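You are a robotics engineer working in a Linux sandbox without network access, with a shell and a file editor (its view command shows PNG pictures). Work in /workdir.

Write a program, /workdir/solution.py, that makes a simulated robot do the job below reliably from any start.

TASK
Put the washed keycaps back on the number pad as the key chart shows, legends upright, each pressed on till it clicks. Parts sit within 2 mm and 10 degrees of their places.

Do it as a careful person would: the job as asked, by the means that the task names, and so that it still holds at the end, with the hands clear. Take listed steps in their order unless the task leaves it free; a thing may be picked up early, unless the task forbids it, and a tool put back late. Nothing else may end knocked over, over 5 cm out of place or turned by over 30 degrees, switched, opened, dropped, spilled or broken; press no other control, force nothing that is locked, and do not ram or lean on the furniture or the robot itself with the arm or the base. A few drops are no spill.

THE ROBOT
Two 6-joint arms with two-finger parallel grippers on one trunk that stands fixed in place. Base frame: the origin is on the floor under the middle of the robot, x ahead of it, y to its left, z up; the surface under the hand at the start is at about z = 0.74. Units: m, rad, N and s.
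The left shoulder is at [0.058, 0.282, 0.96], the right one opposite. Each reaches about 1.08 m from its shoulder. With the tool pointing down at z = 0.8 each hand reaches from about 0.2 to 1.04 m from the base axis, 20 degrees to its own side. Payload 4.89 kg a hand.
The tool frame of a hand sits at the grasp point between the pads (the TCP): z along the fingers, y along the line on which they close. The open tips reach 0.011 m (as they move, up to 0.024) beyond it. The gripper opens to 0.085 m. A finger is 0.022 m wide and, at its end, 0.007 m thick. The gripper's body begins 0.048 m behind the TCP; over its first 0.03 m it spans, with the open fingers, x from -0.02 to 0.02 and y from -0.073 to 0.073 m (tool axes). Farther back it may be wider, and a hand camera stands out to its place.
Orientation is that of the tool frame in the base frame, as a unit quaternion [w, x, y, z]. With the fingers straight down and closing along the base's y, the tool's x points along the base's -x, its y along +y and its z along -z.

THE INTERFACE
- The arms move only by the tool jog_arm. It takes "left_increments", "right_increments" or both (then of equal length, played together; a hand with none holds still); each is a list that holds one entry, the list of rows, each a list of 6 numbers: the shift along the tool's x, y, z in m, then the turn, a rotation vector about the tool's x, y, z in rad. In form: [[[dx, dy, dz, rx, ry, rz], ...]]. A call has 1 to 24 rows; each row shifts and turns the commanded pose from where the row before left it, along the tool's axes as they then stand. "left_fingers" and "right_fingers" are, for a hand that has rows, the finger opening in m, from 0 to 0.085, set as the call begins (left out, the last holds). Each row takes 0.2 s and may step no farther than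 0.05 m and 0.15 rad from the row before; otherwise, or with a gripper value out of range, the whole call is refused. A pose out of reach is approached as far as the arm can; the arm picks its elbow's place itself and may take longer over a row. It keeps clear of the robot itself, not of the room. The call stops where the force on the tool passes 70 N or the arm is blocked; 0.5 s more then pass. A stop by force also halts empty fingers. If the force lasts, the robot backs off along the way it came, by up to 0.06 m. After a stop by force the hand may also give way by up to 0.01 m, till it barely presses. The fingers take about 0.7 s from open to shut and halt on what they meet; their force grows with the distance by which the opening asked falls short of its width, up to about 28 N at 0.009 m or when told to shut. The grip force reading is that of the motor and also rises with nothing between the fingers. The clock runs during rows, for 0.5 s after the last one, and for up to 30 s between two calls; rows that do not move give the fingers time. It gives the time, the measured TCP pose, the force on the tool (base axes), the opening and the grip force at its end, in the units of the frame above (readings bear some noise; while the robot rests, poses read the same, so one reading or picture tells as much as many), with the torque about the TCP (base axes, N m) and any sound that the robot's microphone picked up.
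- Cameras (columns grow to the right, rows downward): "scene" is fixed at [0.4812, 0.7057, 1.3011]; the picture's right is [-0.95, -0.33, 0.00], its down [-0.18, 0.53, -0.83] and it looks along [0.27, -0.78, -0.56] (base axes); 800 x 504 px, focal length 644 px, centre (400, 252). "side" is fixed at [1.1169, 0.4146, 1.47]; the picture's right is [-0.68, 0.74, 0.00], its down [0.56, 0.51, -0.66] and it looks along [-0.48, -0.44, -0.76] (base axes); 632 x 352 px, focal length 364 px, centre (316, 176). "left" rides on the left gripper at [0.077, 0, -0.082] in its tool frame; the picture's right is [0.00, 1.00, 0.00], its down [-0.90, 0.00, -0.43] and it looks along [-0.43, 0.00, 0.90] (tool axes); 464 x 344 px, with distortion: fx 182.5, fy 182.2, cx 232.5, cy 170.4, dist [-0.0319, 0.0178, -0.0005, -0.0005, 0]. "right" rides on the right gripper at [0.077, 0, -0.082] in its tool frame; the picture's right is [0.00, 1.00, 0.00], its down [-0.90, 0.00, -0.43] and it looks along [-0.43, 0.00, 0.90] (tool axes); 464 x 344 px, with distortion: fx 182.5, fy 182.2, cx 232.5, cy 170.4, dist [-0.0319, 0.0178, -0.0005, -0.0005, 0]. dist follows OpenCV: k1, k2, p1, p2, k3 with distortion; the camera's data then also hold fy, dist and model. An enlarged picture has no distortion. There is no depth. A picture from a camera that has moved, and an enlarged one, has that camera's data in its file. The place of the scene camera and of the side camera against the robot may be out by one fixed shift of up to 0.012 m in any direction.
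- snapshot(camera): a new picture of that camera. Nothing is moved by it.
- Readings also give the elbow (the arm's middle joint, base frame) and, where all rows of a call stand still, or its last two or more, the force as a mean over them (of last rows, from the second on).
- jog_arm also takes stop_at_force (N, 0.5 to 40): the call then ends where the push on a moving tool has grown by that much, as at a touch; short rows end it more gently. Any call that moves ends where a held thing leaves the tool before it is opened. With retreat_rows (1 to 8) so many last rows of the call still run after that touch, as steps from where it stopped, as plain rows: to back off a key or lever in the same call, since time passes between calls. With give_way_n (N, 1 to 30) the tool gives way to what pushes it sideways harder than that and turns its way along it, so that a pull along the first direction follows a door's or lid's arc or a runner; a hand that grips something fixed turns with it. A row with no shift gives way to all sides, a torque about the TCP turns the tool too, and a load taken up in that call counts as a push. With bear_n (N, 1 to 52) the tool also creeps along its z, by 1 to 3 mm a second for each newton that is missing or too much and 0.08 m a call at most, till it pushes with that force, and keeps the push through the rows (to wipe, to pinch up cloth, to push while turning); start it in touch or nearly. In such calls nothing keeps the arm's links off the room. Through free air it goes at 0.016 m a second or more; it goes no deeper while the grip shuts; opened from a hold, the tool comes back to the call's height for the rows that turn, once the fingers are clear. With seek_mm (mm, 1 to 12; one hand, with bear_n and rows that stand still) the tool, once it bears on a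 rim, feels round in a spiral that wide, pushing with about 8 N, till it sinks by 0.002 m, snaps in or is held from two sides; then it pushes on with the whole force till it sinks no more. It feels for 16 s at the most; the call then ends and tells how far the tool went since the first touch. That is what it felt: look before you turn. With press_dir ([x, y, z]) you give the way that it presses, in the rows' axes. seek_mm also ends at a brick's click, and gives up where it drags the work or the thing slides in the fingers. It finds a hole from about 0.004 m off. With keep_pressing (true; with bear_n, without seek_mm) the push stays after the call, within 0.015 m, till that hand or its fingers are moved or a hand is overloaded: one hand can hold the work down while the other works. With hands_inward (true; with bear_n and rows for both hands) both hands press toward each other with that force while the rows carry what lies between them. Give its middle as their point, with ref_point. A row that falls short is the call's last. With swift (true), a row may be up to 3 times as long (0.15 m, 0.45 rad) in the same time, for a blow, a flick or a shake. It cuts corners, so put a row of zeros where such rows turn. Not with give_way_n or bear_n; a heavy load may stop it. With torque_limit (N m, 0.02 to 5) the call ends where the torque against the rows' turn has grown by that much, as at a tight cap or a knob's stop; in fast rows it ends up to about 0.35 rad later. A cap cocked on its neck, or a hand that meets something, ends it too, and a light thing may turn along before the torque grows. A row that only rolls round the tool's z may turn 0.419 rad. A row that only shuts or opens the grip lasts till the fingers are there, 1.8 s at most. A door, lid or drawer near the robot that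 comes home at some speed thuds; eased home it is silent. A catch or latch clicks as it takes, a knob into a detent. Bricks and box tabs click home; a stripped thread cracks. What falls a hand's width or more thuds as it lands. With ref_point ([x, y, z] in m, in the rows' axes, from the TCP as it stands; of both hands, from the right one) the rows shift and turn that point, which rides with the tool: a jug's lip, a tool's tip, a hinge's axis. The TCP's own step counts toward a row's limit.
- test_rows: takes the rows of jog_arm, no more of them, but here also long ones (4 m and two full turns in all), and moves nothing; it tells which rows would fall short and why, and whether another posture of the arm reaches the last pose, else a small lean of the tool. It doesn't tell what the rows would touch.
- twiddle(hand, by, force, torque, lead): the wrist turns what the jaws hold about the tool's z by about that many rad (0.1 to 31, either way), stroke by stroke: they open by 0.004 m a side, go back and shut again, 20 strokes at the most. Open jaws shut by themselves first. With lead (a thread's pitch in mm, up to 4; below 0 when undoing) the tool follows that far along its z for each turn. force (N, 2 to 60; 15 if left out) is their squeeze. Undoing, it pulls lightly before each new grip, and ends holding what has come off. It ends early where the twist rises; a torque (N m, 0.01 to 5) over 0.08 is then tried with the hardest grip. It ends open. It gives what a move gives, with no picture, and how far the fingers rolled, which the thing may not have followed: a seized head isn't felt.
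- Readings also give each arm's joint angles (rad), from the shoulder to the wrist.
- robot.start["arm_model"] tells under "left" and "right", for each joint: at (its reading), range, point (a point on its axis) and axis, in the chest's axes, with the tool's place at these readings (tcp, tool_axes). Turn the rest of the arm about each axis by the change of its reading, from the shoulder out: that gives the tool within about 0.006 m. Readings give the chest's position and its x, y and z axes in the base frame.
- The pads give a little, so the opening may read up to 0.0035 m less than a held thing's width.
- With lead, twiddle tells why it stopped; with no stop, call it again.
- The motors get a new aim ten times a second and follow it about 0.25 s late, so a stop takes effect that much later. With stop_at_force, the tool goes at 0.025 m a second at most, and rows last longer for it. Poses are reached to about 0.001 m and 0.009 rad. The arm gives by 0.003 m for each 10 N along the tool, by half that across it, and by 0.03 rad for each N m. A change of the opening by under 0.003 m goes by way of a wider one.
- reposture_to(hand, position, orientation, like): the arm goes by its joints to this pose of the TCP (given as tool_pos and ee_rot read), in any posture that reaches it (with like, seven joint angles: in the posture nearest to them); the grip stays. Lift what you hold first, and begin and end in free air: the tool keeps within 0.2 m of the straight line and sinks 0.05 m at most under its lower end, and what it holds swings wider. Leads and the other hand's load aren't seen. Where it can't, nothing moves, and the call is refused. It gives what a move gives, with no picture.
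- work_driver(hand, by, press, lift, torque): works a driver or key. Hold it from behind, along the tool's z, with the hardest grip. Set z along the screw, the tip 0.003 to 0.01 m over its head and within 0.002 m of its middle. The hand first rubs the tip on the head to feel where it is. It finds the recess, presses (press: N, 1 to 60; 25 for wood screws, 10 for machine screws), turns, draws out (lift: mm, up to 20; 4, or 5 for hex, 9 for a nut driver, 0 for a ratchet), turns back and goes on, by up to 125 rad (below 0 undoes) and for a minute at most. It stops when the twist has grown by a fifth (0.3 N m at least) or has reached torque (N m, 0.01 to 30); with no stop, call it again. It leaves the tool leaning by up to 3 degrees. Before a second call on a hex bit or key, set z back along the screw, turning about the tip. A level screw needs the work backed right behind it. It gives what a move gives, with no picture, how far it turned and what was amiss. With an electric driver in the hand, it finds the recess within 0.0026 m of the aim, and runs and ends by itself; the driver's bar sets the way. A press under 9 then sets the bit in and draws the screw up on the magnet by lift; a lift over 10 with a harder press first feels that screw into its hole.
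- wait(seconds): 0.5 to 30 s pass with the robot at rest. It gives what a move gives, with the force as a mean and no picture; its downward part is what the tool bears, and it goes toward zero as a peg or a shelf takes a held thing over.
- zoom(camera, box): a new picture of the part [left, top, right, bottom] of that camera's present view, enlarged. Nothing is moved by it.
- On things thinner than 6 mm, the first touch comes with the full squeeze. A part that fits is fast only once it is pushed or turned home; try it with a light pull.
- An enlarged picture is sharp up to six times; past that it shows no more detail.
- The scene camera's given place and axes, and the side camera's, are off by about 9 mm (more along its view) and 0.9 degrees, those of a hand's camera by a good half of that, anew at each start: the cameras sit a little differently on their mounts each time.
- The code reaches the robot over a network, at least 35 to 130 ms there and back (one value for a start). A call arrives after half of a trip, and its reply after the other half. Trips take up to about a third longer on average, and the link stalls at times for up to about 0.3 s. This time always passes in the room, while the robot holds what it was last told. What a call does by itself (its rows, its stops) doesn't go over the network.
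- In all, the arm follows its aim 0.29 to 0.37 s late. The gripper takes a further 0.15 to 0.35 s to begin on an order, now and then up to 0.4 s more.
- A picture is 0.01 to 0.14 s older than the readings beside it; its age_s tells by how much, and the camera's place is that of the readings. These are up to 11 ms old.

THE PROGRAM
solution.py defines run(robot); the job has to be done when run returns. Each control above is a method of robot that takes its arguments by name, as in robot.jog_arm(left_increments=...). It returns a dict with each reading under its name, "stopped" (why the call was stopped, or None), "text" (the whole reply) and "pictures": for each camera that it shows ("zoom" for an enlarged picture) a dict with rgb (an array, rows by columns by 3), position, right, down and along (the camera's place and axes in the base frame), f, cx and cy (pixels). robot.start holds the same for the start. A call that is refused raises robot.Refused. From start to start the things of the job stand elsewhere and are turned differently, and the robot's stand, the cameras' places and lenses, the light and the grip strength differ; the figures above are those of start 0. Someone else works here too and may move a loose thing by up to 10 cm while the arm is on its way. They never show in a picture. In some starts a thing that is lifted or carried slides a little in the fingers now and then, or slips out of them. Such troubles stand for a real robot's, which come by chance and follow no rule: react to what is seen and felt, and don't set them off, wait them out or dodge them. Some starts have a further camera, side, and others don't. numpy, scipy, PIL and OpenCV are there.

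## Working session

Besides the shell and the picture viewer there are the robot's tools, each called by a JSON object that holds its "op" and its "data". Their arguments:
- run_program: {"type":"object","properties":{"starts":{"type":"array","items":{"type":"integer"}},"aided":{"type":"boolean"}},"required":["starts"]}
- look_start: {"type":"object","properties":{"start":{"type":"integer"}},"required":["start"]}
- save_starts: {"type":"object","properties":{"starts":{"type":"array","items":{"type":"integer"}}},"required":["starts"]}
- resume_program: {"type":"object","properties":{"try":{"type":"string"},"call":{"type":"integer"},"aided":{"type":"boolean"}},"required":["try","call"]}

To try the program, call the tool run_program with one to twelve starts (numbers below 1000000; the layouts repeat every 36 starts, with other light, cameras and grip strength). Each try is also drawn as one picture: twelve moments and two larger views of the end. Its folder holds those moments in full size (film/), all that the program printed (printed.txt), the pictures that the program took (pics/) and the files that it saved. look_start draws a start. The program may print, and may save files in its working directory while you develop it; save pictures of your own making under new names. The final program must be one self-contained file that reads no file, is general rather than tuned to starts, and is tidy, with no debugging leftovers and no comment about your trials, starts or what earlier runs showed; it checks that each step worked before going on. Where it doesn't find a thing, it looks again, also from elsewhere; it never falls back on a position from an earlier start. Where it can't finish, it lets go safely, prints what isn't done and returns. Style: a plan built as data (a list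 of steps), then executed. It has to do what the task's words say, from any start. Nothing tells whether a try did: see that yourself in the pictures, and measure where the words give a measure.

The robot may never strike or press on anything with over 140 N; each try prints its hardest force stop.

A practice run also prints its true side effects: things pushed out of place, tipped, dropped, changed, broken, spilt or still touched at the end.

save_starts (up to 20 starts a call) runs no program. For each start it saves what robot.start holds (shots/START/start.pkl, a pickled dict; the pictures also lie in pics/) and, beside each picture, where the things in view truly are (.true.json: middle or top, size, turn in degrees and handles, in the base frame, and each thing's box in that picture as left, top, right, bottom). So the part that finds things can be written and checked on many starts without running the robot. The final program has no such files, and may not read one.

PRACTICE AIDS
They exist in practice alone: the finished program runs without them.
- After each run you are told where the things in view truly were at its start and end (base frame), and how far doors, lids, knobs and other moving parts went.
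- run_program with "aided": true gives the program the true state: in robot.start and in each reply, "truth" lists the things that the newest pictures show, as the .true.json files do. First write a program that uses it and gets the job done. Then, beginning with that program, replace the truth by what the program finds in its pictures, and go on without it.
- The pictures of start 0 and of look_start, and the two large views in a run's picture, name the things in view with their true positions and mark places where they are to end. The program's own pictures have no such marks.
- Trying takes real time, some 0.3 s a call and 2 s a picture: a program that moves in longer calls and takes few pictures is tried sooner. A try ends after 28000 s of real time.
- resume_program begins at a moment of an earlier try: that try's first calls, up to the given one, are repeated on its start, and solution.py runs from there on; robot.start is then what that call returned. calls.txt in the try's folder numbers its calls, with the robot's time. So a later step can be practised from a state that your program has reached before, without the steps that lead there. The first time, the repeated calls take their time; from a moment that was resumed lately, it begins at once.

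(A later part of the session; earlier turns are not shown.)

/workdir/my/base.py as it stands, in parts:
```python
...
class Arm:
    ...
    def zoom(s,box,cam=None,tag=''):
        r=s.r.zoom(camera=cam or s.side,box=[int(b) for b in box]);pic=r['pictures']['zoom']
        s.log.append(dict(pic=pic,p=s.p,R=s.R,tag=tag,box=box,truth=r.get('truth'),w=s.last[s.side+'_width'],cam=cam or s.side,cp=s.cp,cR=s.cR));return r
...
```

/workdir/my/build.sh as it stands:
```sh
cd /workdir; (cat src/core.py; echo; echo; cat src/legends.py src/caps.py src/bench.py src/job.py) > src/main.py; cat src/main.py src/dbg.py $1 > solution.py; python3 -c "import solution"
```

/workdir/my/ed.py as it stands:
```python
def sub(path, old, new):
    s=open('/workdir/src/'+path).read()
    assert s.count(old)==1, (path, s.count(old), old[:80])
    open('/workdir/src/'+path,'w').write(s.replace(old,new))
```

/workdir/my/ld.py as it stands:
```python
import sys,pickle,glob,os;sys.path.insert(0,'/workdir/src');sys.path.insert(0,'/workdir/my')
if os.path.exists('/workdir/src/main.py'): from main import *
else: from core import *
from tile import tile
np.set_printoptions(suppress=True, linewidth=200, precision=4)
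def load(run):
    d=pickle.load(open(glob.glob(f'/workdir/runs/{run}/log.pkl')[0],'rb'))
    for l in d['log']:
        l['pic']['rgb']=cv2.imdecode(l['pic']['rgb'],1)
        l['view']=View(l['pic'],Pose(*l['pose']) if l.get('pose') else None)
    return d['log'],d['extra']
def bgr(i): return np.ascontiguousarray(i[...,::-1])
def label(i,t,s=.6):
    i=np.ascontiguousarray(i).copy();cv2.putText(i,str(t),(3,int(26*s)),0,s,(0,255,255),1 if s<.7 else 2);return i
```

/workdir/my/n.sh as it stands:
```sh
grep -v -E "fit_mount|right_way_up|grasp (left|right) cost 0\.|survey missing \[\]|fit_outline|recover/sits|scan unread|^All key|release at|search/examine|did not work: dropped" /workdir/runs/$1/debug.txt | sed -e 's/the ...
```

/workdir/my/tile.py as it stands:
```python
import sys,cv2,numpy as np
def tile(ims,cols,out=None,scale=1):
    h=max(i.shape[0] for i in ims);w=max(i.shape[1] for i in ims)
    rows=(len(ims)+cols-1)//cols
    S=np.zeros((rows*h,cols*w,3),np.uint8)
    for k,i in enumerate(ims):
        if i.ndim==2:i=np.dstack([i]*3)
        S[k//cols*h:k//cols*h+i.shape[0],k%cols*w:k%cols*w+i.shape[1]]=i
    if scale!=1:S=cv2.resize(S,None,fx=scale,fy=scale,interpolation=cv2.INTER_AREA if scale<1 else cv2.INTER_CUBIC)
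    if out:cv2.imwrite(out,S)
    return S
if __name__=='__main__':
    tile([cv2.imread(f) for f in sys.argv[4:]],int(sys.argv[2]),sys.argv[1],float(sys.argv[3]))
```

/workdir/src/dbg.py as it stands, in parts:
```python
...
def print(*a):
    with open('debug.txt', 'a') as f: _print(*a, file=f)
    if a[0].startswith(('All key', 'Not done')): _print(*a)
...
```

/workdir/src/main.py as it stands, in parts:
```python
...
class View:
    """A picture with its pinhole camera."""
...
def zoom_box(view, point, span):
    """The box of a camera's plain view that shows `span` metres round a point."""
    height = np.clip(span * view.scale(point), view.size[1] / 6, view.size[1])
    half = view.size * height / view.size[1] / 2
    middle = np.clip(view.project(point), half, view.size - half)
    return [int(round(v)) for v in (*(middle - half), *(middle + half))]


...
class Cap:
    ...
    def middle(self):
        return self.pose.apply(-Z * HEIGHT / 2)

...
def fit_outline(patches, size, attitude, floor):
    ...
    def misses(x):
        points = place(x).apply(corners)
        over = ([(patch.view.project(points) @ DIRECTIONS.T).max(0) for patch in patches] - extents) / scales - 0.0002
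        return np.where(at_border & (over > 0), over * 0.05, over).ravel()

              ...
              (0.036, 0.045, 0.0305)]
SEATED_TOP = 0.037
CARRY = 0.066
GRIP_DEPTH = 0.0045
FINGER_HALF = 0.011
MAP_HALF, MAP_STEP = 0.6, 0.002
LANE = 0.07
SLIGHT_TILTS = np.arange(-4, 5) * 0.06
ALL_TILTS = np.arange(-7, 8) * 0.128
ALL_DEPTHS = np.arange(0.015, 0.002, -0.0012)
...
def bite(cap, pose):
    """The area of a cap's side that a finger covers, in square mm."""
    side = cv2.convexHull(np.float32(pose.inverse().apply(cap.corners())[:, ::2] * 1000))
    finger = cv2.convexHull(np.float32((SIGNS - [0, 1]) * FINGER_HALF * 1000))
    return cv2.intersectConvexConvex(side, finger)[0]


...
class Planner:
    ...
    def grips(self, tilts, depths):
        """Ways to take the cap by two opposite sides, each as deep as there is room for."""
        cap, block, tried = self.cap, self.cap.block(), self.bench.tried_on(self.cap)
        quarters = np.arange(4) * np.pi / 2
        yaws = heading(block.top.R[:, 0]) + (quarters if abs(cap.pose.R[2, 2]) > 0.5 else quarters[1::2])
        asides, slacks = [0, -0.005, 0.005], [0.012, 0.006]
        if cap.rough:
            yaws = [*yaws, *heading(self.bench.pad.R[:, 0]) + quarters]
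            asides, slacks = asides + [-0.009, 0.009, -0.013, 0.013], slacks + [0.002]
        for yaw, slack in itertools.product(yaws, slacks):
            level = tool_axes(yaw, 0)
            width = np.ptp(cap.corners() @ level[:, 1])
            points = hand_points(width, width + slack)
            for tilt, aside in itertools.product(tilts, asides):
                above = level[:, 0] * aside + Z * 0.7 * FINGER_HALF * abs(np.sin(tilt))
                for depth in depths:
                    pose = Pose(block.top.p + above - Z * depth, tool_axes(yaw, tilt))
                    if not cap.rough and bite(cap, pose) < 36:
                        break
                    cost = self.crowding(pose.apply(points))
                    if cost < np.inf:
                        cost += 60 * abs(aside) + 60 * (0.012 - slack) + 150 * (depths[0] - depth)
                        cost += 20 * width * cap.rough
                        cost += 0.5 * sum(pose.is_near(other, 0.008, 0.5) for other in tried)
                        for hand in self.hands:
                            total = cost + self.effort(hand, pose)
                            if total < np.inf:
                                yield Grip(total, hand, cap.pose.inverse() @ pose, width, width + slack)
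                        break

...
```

```bash
cd /workdir; grep -h "DROP" runs/030_*/debug.txt | wc -l; grep "did not work" runs/030_*/debug.txt | grep -v dropped | sed 's|runs/030_||;s|/debug.txt||' | cut -c1-150; grep -h "right_way_up /" runs/030_*/debug.txt; grep "right_way_up.*None" runs/030_*/debug.txt; cd my; cat > nudge.py <<'E'
import sys,glob,os
from ld import *
ims=[]
for d in sorted(sum((glob.glob(f'/workdir/runs/{a}*') for a in sys.argv[1:]),[])):
    f=sorted(glob.glob(d+'/film/*.png')); a,b=cv2.imread(f[0]),cv2.imread(f[-1])
    g=lambda i:cv2.cvtColor(i,cv2.COLOR_BGR2GRAY)
    ims.append(label(cv2.resize(np.dstack([g(a),g(a),g(b)]),(480,300),interpolation=cv2.INTER_AREA),os.path.basename(d)))
tile(ims,3,'v1.png',1)
E
python3 nudge.py 030
```

```text
53
start13:make_ready Num did not work: the fingers did not get the cap
start19:make_ready - did not work: the fingers did not get the cap
start19:make_ready - did not work: the fingers did not get the cap
start19:move_aside - did not work: the fingers did not get the cap
start28:take Num did not work: the cap is no longer as it was seen
start29:take / did not work: the fingers did not get the cap
start30:check_way_up - did not work: the cap is no longer as it was seen
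start30:put_on_stem 7 did not work: stopped in row 9 (left hand): the held thing left the tool; the commanded pose is now the measured one
start30:make_ready 1 did not work: the fingers did not get the cap
start30:make_ready 2 did not work: the fingers did not get the cap
start30:make_ready 2 did not work: the fingers did not get the cap
start32:make_ready 9 did not work: the fingers did not get the cap
start32:make_ready 9 did not work: the fingers did not get the cap
start32:put_on_stem 4 did not work: stopped in row 9 (left hand): the held thing left the tool; the commanded pose is now the measured one
start32:put_on_stem 2 did not work: stopped in row 8 (left hand): the held thing left the tool; the commanded pose is now the measured one
start32:put_on_stem 3 did not work: stopped in row 8 (left hand): the held thing left the tool; the commanded pose is now the measured one
start32:put_on_stem Enter did not work: stopped in row 8 (left hand): the held thing left the tool; the commanded pose is now the measured one
start33:make_ready 2 did not work: the fingers did not get the cap
start33:make_ready 2 did not work: the fingers did not get the cap
start33:move_aside 2 did not work: the fingers did not get the cap
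start8:make_ready x did not work: the fingers did not get the cap
start8:make_ready 4 did not work: the fingers did not get the cap
start8:put_on_stem 1 did not work: stopped in row 15 (left hand): the held thing left the tool; the commanded pose is now the measured one
start8:make_ready 3 did not work: something is in the way on the table
   195 right_way_up / 4 edges, turned 180, seen (0.007-0.014j)
   93 right_way_up / 4 edges, turned 0, seen (-0.035+0.029j)
   121 right_way_up / 4 edges, turned 180, seen (0.014-0.02j)
   141 right_way_up / 4 edges, turned 180, seen (0.024-0.009j)
   115 right_way_up / 4 edges, turned 180, seen (0.004-0.021j)
   188 right_way_up / 4 edges, turned 180, seen (0.016-0.033j)
   93 right_way_up / 4 edges, turned 0, seen (-0.019+0.028j)
   111 right_way_up / 4 edges, turned 180, seen (0.025-0.017j)
   153 right_way_up / 4 edges, turned 0, seen (-0.018+0.018j)
   96 right_way_up / 4 edges, turned 0, seen (-0.012+0.024j)
   112 right_way_up / 4 edges, turned 0, seen (-0.024+0.018j)
   94 right_way_up / 4 edges, turned 180, seen (0.029-0.014j)
   92 right_way_up / 4 edges, turned 0, seen (-0.025+0.031j)
   94 right_way_up / 4 edges, turned 180, seen (0.023-0.026j)
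```

View /workdir/my/v1.png

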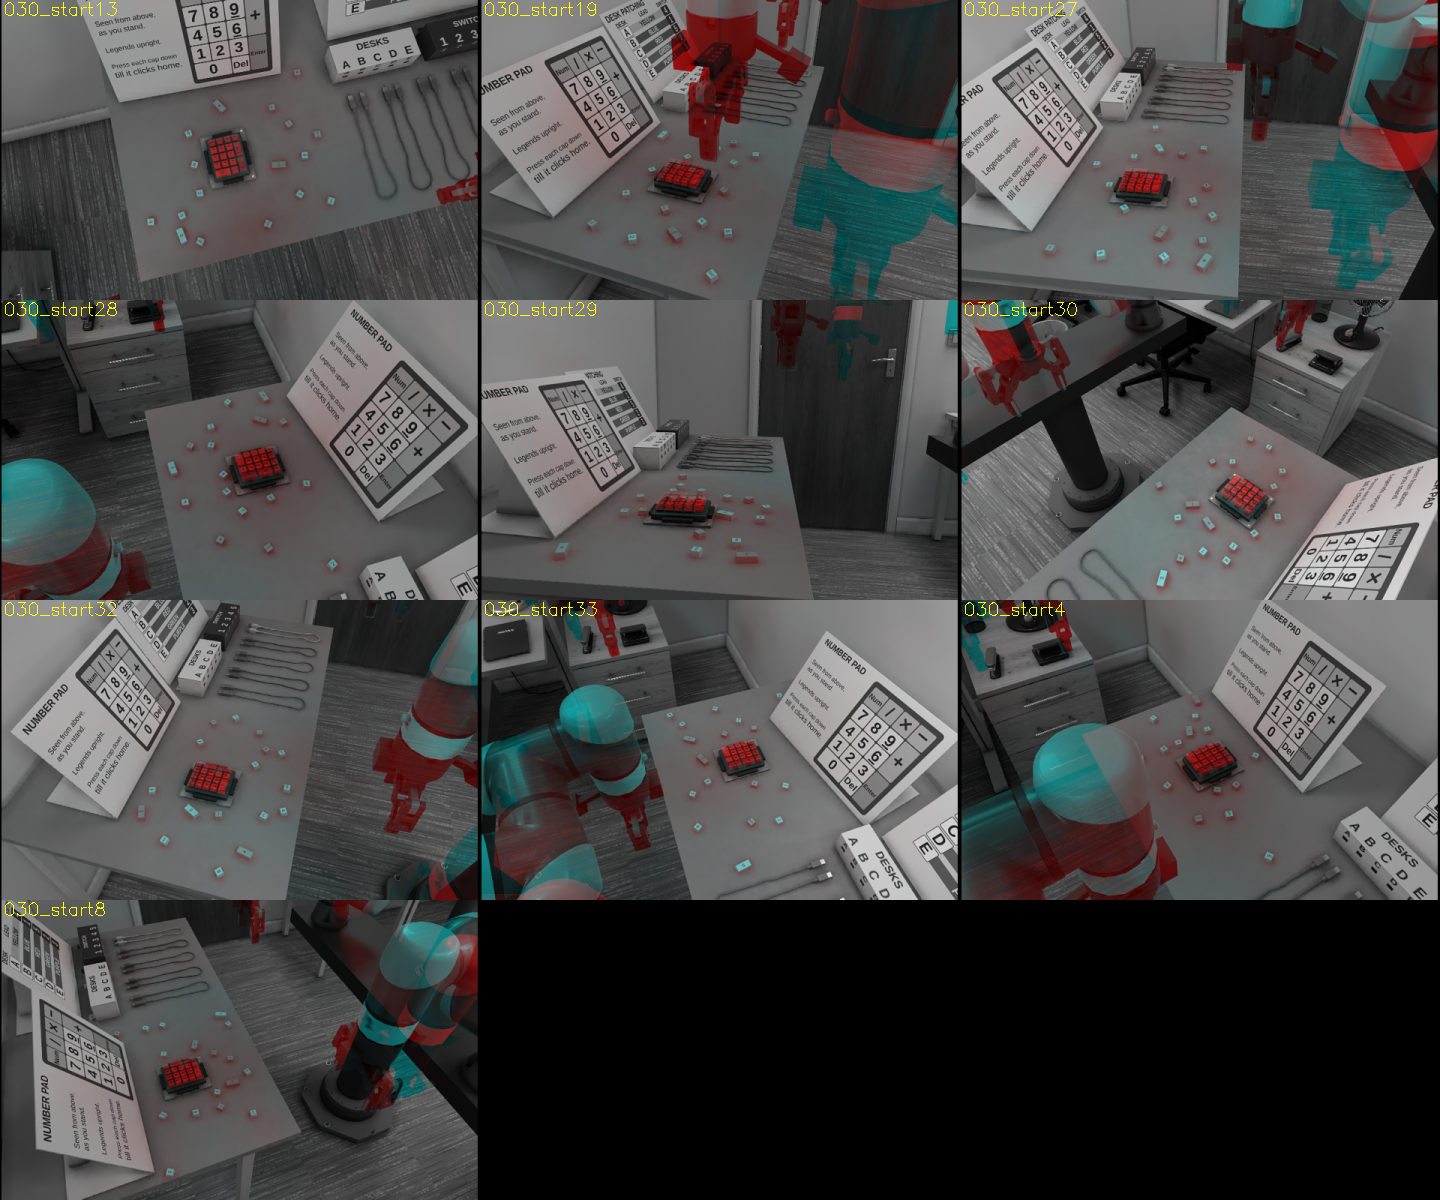

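```bash
cd /workdir; for s in 29 19 33 32 30 13 8; do echo == $s; sh my/n.sh 030_start$s 150 | grep -v "find_legend" | grep -B2 -A1 "did not get the cap" | cut -c1-150; done
```

```text
== 29
#### DROP 81 Num at [-24.  39.  65.] seated 0
   84 recover LIES Num 5 mm from last place, pad-local [-29.  38.  32.] tilt 0
take / did not work: the fingers did not get the cap
   103 recover LIES / 84 mm from last place, pad-local [ -77. -133.    6.] tilt 0
== 19
   149 recover LIES - 33 mm from last place, pad-local [-17.  14.  32.] tilt 140
   153 fallen_on_pad None rough [26. 20.] at [0.834 0.058 0.776] lean 0 | true-est [ 0.1 -0.8 -4.3] yaw 178 tilt 140
make_ready - did not work: the fingers did not get the cap
   163 recover LIES - 1 mm from last place, pad-local [-18.  15.  32.] tilt 139
   167 fallen_on_pad None rough [21. 26.] at [0.833 0.059 0.776] lean 0 | true-est [ 1.9 -0.8 -4.3] yaw 92 tilt 139
make_ready - did not work: the fingers did not get the cap
   178 recover LIES - 2 mm from last place, pad-local [-18.  15.  32.] tilt 139
   182 fallen_on_pad None rough [25. 20.] at [0.834 0.058 0.776] lean 0 | true-est [ 0.7  0.  -4.3] yaw 180 tilt 139
move_aside - did not work: the fingers did not get the cap
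   191 recover LIES - 1 mm from last place, pad-local [-18.  15.  32.] tilt 140
== 33
   338 recover LIES 2 9 mm from last place, pad-local [ 34. -10.  25.] tilt 0
   343 fallen_on_pad None rough [17. 19.] at [0.81  0.008 0.777] lean 0 | true-est [  0.5  -2.4 -11.2] yaw -90 tilt 0
make_ready 2 did not work: the fingers did not get the cap
   352 recover LIES 2 2 mm from last place, pad-local [ 34. -10.  25.] tilt 0
   356 fallen_on_pad None rough [17. 19.] at [0.81  0.008 0.777] lean 0 | true-est [  0.3  -2.1 -11.2] yaw -90 tilt 0
make_ready 2 did not work: the fingers did not get the cap
   365 recover LIES 2 2 mm from last place, pad-local [ 34. -10.  25.] tilt 0
   369 fallen_on_pad None rough [18. 19.] at [0.81  0.008 0.777] lean 0 | true-est [  0.4  -2.2 -11.2] yaw -91 tilt 0
move_aside 2 did not work: the fingers did not get the cap
   378 recover LIES 2 8 mm from last place, pad-local [ 40. -11.  25.] tilt 0
== 32
   305 recover LIES 9 10 mm from last place, pad-local [17. 12. 34.] tilt 18
   309 fallen_on_pad None rough [20. 22.] at [0.88  0.074 0.776] lean 0 | true-est [ 2.2 -1.2 -3. ] yaw -90 tilt 18
make_ready 9 did not work: the fingers did not get the cap
   318 recover LIES 9 2 mm from last place, pad-local [18. 10. 34.] tilt 17
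   322 fallen_on_pad None rough [20. 21.] at [0.878 0.074 0.776] lean 0 | true-est [ 1.9 -2.  -3. ] yaw -89 tilt 17
make_ready 9 did not work: the fingers did not get the cap
   331 recover LIES 9 11 mm from last place, pad-local [17. 19. 33.] tilt 41
== 30
   415 recover LIES 1 27 mm from last place, pad-local [40. -8. 28.] tilt 97
   419 fallen_on_pad None rough [16. 23.] at [0.81  0.001 0.767] lean 0 | true-est [ 2.1 -0.6  1.2] yaw -90 tilt 97
make_ready 1 did not work: the fingers did not get the cap
   428 recover LIES 1 7 mm from last place, pad-local [33. -8. 28.] tilt 97
--
   496 recover LIES 2 16 mm from last place, pad-local [ -6. -37.  29.] tilt 155
   500 fallen_on_pad None rough [22. 19.] at [0.785 0.044 0.776] lean 0 | true-est [-2.3  1.5 -7.3] yaw 90 tilt 155
make_ready 2 did not work: the fingers did not get the cap
   509 recover LIES 2 1 mm from last place, pad-local [ -5. -36.  28.] tilt 157
   513 fallen_on_pad None rough [21. 25.] at [0.786 0.042 0.776] lean 0 | true-est [-1.9  3.5 -8.3] yaw 86 tilt 157
make_ready 2 did not work: the fingers did not get the cap
   524 recover LIES 2 2 mm from last place, pad-local [ -4. -34.  28.] tilt 158
== 13
   >> call 111 196.2 stopped in row 23 (left hand): the force on the tool changed by as much as was asked; the commanded pose now lies on the row's li
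   124 examine None at [0.76  0.111 0.748] lean 97 | true-est [-0.1  0.2 -0.5] yaw -178 tilt 97
make_ready Num did not work: the fingers did not get the cap
   134 recover LIES Num 77 mm from last place, pad-local [  55. -123.    8.] tilt 97
== 8
   142 recover LIES x 128 mm from last place, pad-local [123. -39.   8.] tilt 97
   153 examine None at [ 0.781 -0.033  0.748] lean 97 | true-est [-0.3  0.1  0.2] yaw 90 tilt 97
make_ready x did not work: the fingers did not get the cap
   162 recover LIES x 64 mm from last place, pad-local [169. -83.   8.] tilt 97
--
   301 recover LIES 4 8 mm from last place, pad-local [-34. -42.  29.] tilt 19
   305 fallen_on_pad None rough [20. 25.] at [0.783 0.121 0.776] lean 0 | true-est [-5.   2.5 -7.1] yaw -178 tilt 19
make_ready 4 did not work: the fingers did not get the cap
   314 recover LIES 4 7 mm from last place, pad-local [-35. -43.  28.] tilt 18
```

```bash
cd /workdir/my; cat > yaws2.py <<'E'
import sys,pickle,glob,numpy as np
from scipy.spatial.transform import Rotation as Ro
np.set_printoptions(suppress=True, linewidth=200, precision=1)
rows=[]
for f in sorted(sum((glob.glob(f'/workdir/runs/{a}*/log.pkl') for a in sys.argv[1:]),[])):
    L=pickle.load(open(f,'rb'))['log']
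    for a,b,c in zip(L,L[1:],L[2:]):
        if 'put_on_stem' in a['stack'] and 'put_on_stem' in b['stack'] and 'inspect' in c['stack'] and a['tag']!='Del':
            n=a['tag'];pad=np.degrees(np.arctan2(a['state']['pad'][1][1,0],a['state']['pad'][1][0,0]))
            ta,tb,tc,te=[x['truth'][n] for x in (a,b,c,L[-1])]; s=a['cam']
            w,*xyz=a['reading'][s+'_ee_rot'];R=Ro.from_quat([*xyz,w]).as_matrix()
            rows.append((f.split('/')[3],n,s,ta['yaw']-pad,tb['yaw']-pad,tc['yaw']-pad,te['yaw']-pad,R[2,0],a['reading'][s+'_width']*1e3,a['reading'][s+'_finger_force'],ta['tilt'],tb['tilt'],tb['centre'][2],np.degrees(np.arctan2(R[1,1],R[0,1]))-pad))
y=np.array([r[3:7] for r in rows])
for k in range(4): print(len(y),np.bincount(np.minimum(abs(y[:,k]).round(),12).astype(int)))
for r in rows:
    if 3.5<abs(r[6])<90: print(*r[:3],'held %.0f released %.0f pressed %.0f end %.0f tilt %.2f w %.1f F %.1f captilt %d %d z %.3f yaxis %.0f'%r[3:])
E
python3 yaws2.py 027 028 030
```

```text
398 [334  62   1   0   0   0   0   0   0   0   0   0   1]
398 [242 109  30   9   2   0   4   1   0   0   0   0   1]
398 [244 108  29   9   2   0   4   1   0   0   0   0   1]
398 [236 115  30   9   2   0   5   0   0   0   0   0   1]
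027_start14 4 left held 0 released 4 pressed 4 end 4 tilt 0.00 w 15.5 F 5.2 captilt 0 0 z 0.772 yaxis 0
028_start29 x left held 0 released 6 pressed 6 end 6 tilt 0.07 w 15.0 F 5.5 captilt 0 0 z 0.772 yaxis -0
028_start30 / left held -0 released -6 pressed -6 end -6 tilt 0.00 w 15.5 F 4.3 captilt 1 0 z 0.772 yaxis 270
030_start27 Enter left held 0 released 4 pressed 4 end 4 tilt -0.00 w 34.6 F 4.1 captilt 0 0 z 0.772 yaxis 270
030_start29 4 left held -0 released -6 pressed -6 end -6 tilt 0.00 w 15.6 F 3.6 captilt 1 0 z 0.772 yaxis 270
030_start29 5 right held 1 released -6 pressed -6 end -6 tilt -0.24 w 15.5 F 4.0 captilt 1 0 z 0.772 yaxis 180
030_start33 5 left held 0 released 7 pressed 7 end 6 tilt -0.01 w 15.2 F 3.3 captilt 1 0 z 0.772 yaxis 180
```

```bash
cd /workdir; sh my/build.sh; cp src/main.py solution.py; cp src/main.py old/main_e.py; wc solution.py; awk 'length>120{print FILENAME": "FNR": "length": "$0}' src/core.py src/caps.py src/bench.py src/job.py src/legends.py; python3 -m pyflakes solution.py 2>&1 | head; grep -n -i -E "open\(|pickle|truth|debug|trial|#" solution.py; python3 - <<'E'
import ast,re
s=open('/workdir/solution.py').read();t=ast.parse(s)
names=[n.name for n in ast.walk(t) if isinstance(n,(ast.FunctionDef,ast.ClassDef))]+[x.id for n in t.body if isinstance(n,ast.Assign) for tt in n.targets for x in ast.walk(tt) if isinstance(x,ast.Name)]
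print('used once:',[n for n in names if len(re.findall(r'\b'+n+r'\b',s))<2])
E
```

```text
 1359  7981 66185 solution.py
src/core.py: 320: 122:         """A reachable pose whose camera has a point at that distance, `ahead` rad off its axis, away from the fingers."""
src/caps.py: 203: 121:     at_border = np.array([reach[patch.cut].max(0, initial=-1e4) for reach, patch in zip(reaches, patches)]) > extents - 1
src/job.py: 278: 122:                     yield View(self.robot.zoom(camera=camera, box=zoom_box(view, guess, 0.16))["pictures"]["zoom"]), guess
python3.13: No module named pyflakes
13:# The key chart: legend -> (column, row, width, depth) in key pitches, row 0 farthest from the user.
177:    trials = [(keys - key) * spin * 1j ** k + spot for k in range(4) for spot in spots for key in keys[4:7]]
178:    gaps = abs(np.array(trials)[:, :, None] - spots)
346:# Outlines of the printed legends as "x,y" in 0.05 mm from the middle of a cap's top; ";" parts the loops.
419:# Legends that look the same when turned, and how far their ink lies off the middle of the face, in mm.
640:# The board, the cradle, the pad's case and its field of stems: half sides and height over the table.
914:# Vantages as (distance, yaw, ahead, aside, lean, sway); places as (x, y), from the robot or from the pad.
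936:    # Moving
967:    # Looking
1113:    # Handling
1181:    # The steps of the plan
used once: ['run', '__matmul__']
```

```bash
cd /workdir/my; cat > e.py <<'E'
from ed import sub
sub('core.py','A reachable pose whose camera has a point at that distance, `ahead` rad off its axis, away from the fingers.','A reachable pose whose camera has a point at that distance, `ahead` rad off its axis and the fingers.')
sub('core.py','    trials = [','    layings = [')
sub('core.py','np.array(trials)','np.array(layings)')
sub('caps.py','''    at_border = np.array([reach[patch.cut].max(0, initial=-1e4) for reach, patch in zip(reaches, patches)]) > extents - 1
''','''    borders = np.array([reach[patch.cut].max(0, initial=-1e4) for reach, patch in zip(reaches, patches)])
''')
sub('caps.py','np.where(at_border & (over > 0)','np.where((borders > extents - 1) & (over > 0)')
sub('job.py','''                    yield View(self.robot.zoom(camera=camera, box=zoom_box(view, guess, 0.16))["pictures"]["zoom"]), guess
''','''                    reply = self.robot.zoom(camera=camera, box=zoom_box(view, guess, 0.16))
                    yield View(reply["pictures"]["zoom"]), guess
''')
sub('bench.py','''SEATED_TOP = 0.037
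CARRY = 0.066
GRIP_DEPTH = 0.0045
FINGER_HALF = 0.011
MAP_HALF, MAP_STEP = 0.6, 0.002
LANE = 0.07
''','''SEATED_TOP = 0.037
# A hand travels at least this high over the table, and turns or goes sideways at most this far behind the pad's middle.
CARRY, LANE = 0.066, 0.07
GRIP_DEPTH = 0.0045
LEAST_BITE = 36
FINGER_HALF = 0.011
MAP_HALF, MAP_STEP = 0.6, 0.002
''')
sub('bench.py','bite(cap, pose) < 36','bite(cap, pose) < LEAST_BITE')
E
python3 e.py; cd ..; sh my/build.sh; cp src/main.py solution.py; cp src/main.py old/main_e.py; awk 'length>120' solution.py; md5sum solution.py
```

```text
7deaef731dc792f2fd8bc9f3d7a4f7e4  solution.py
```

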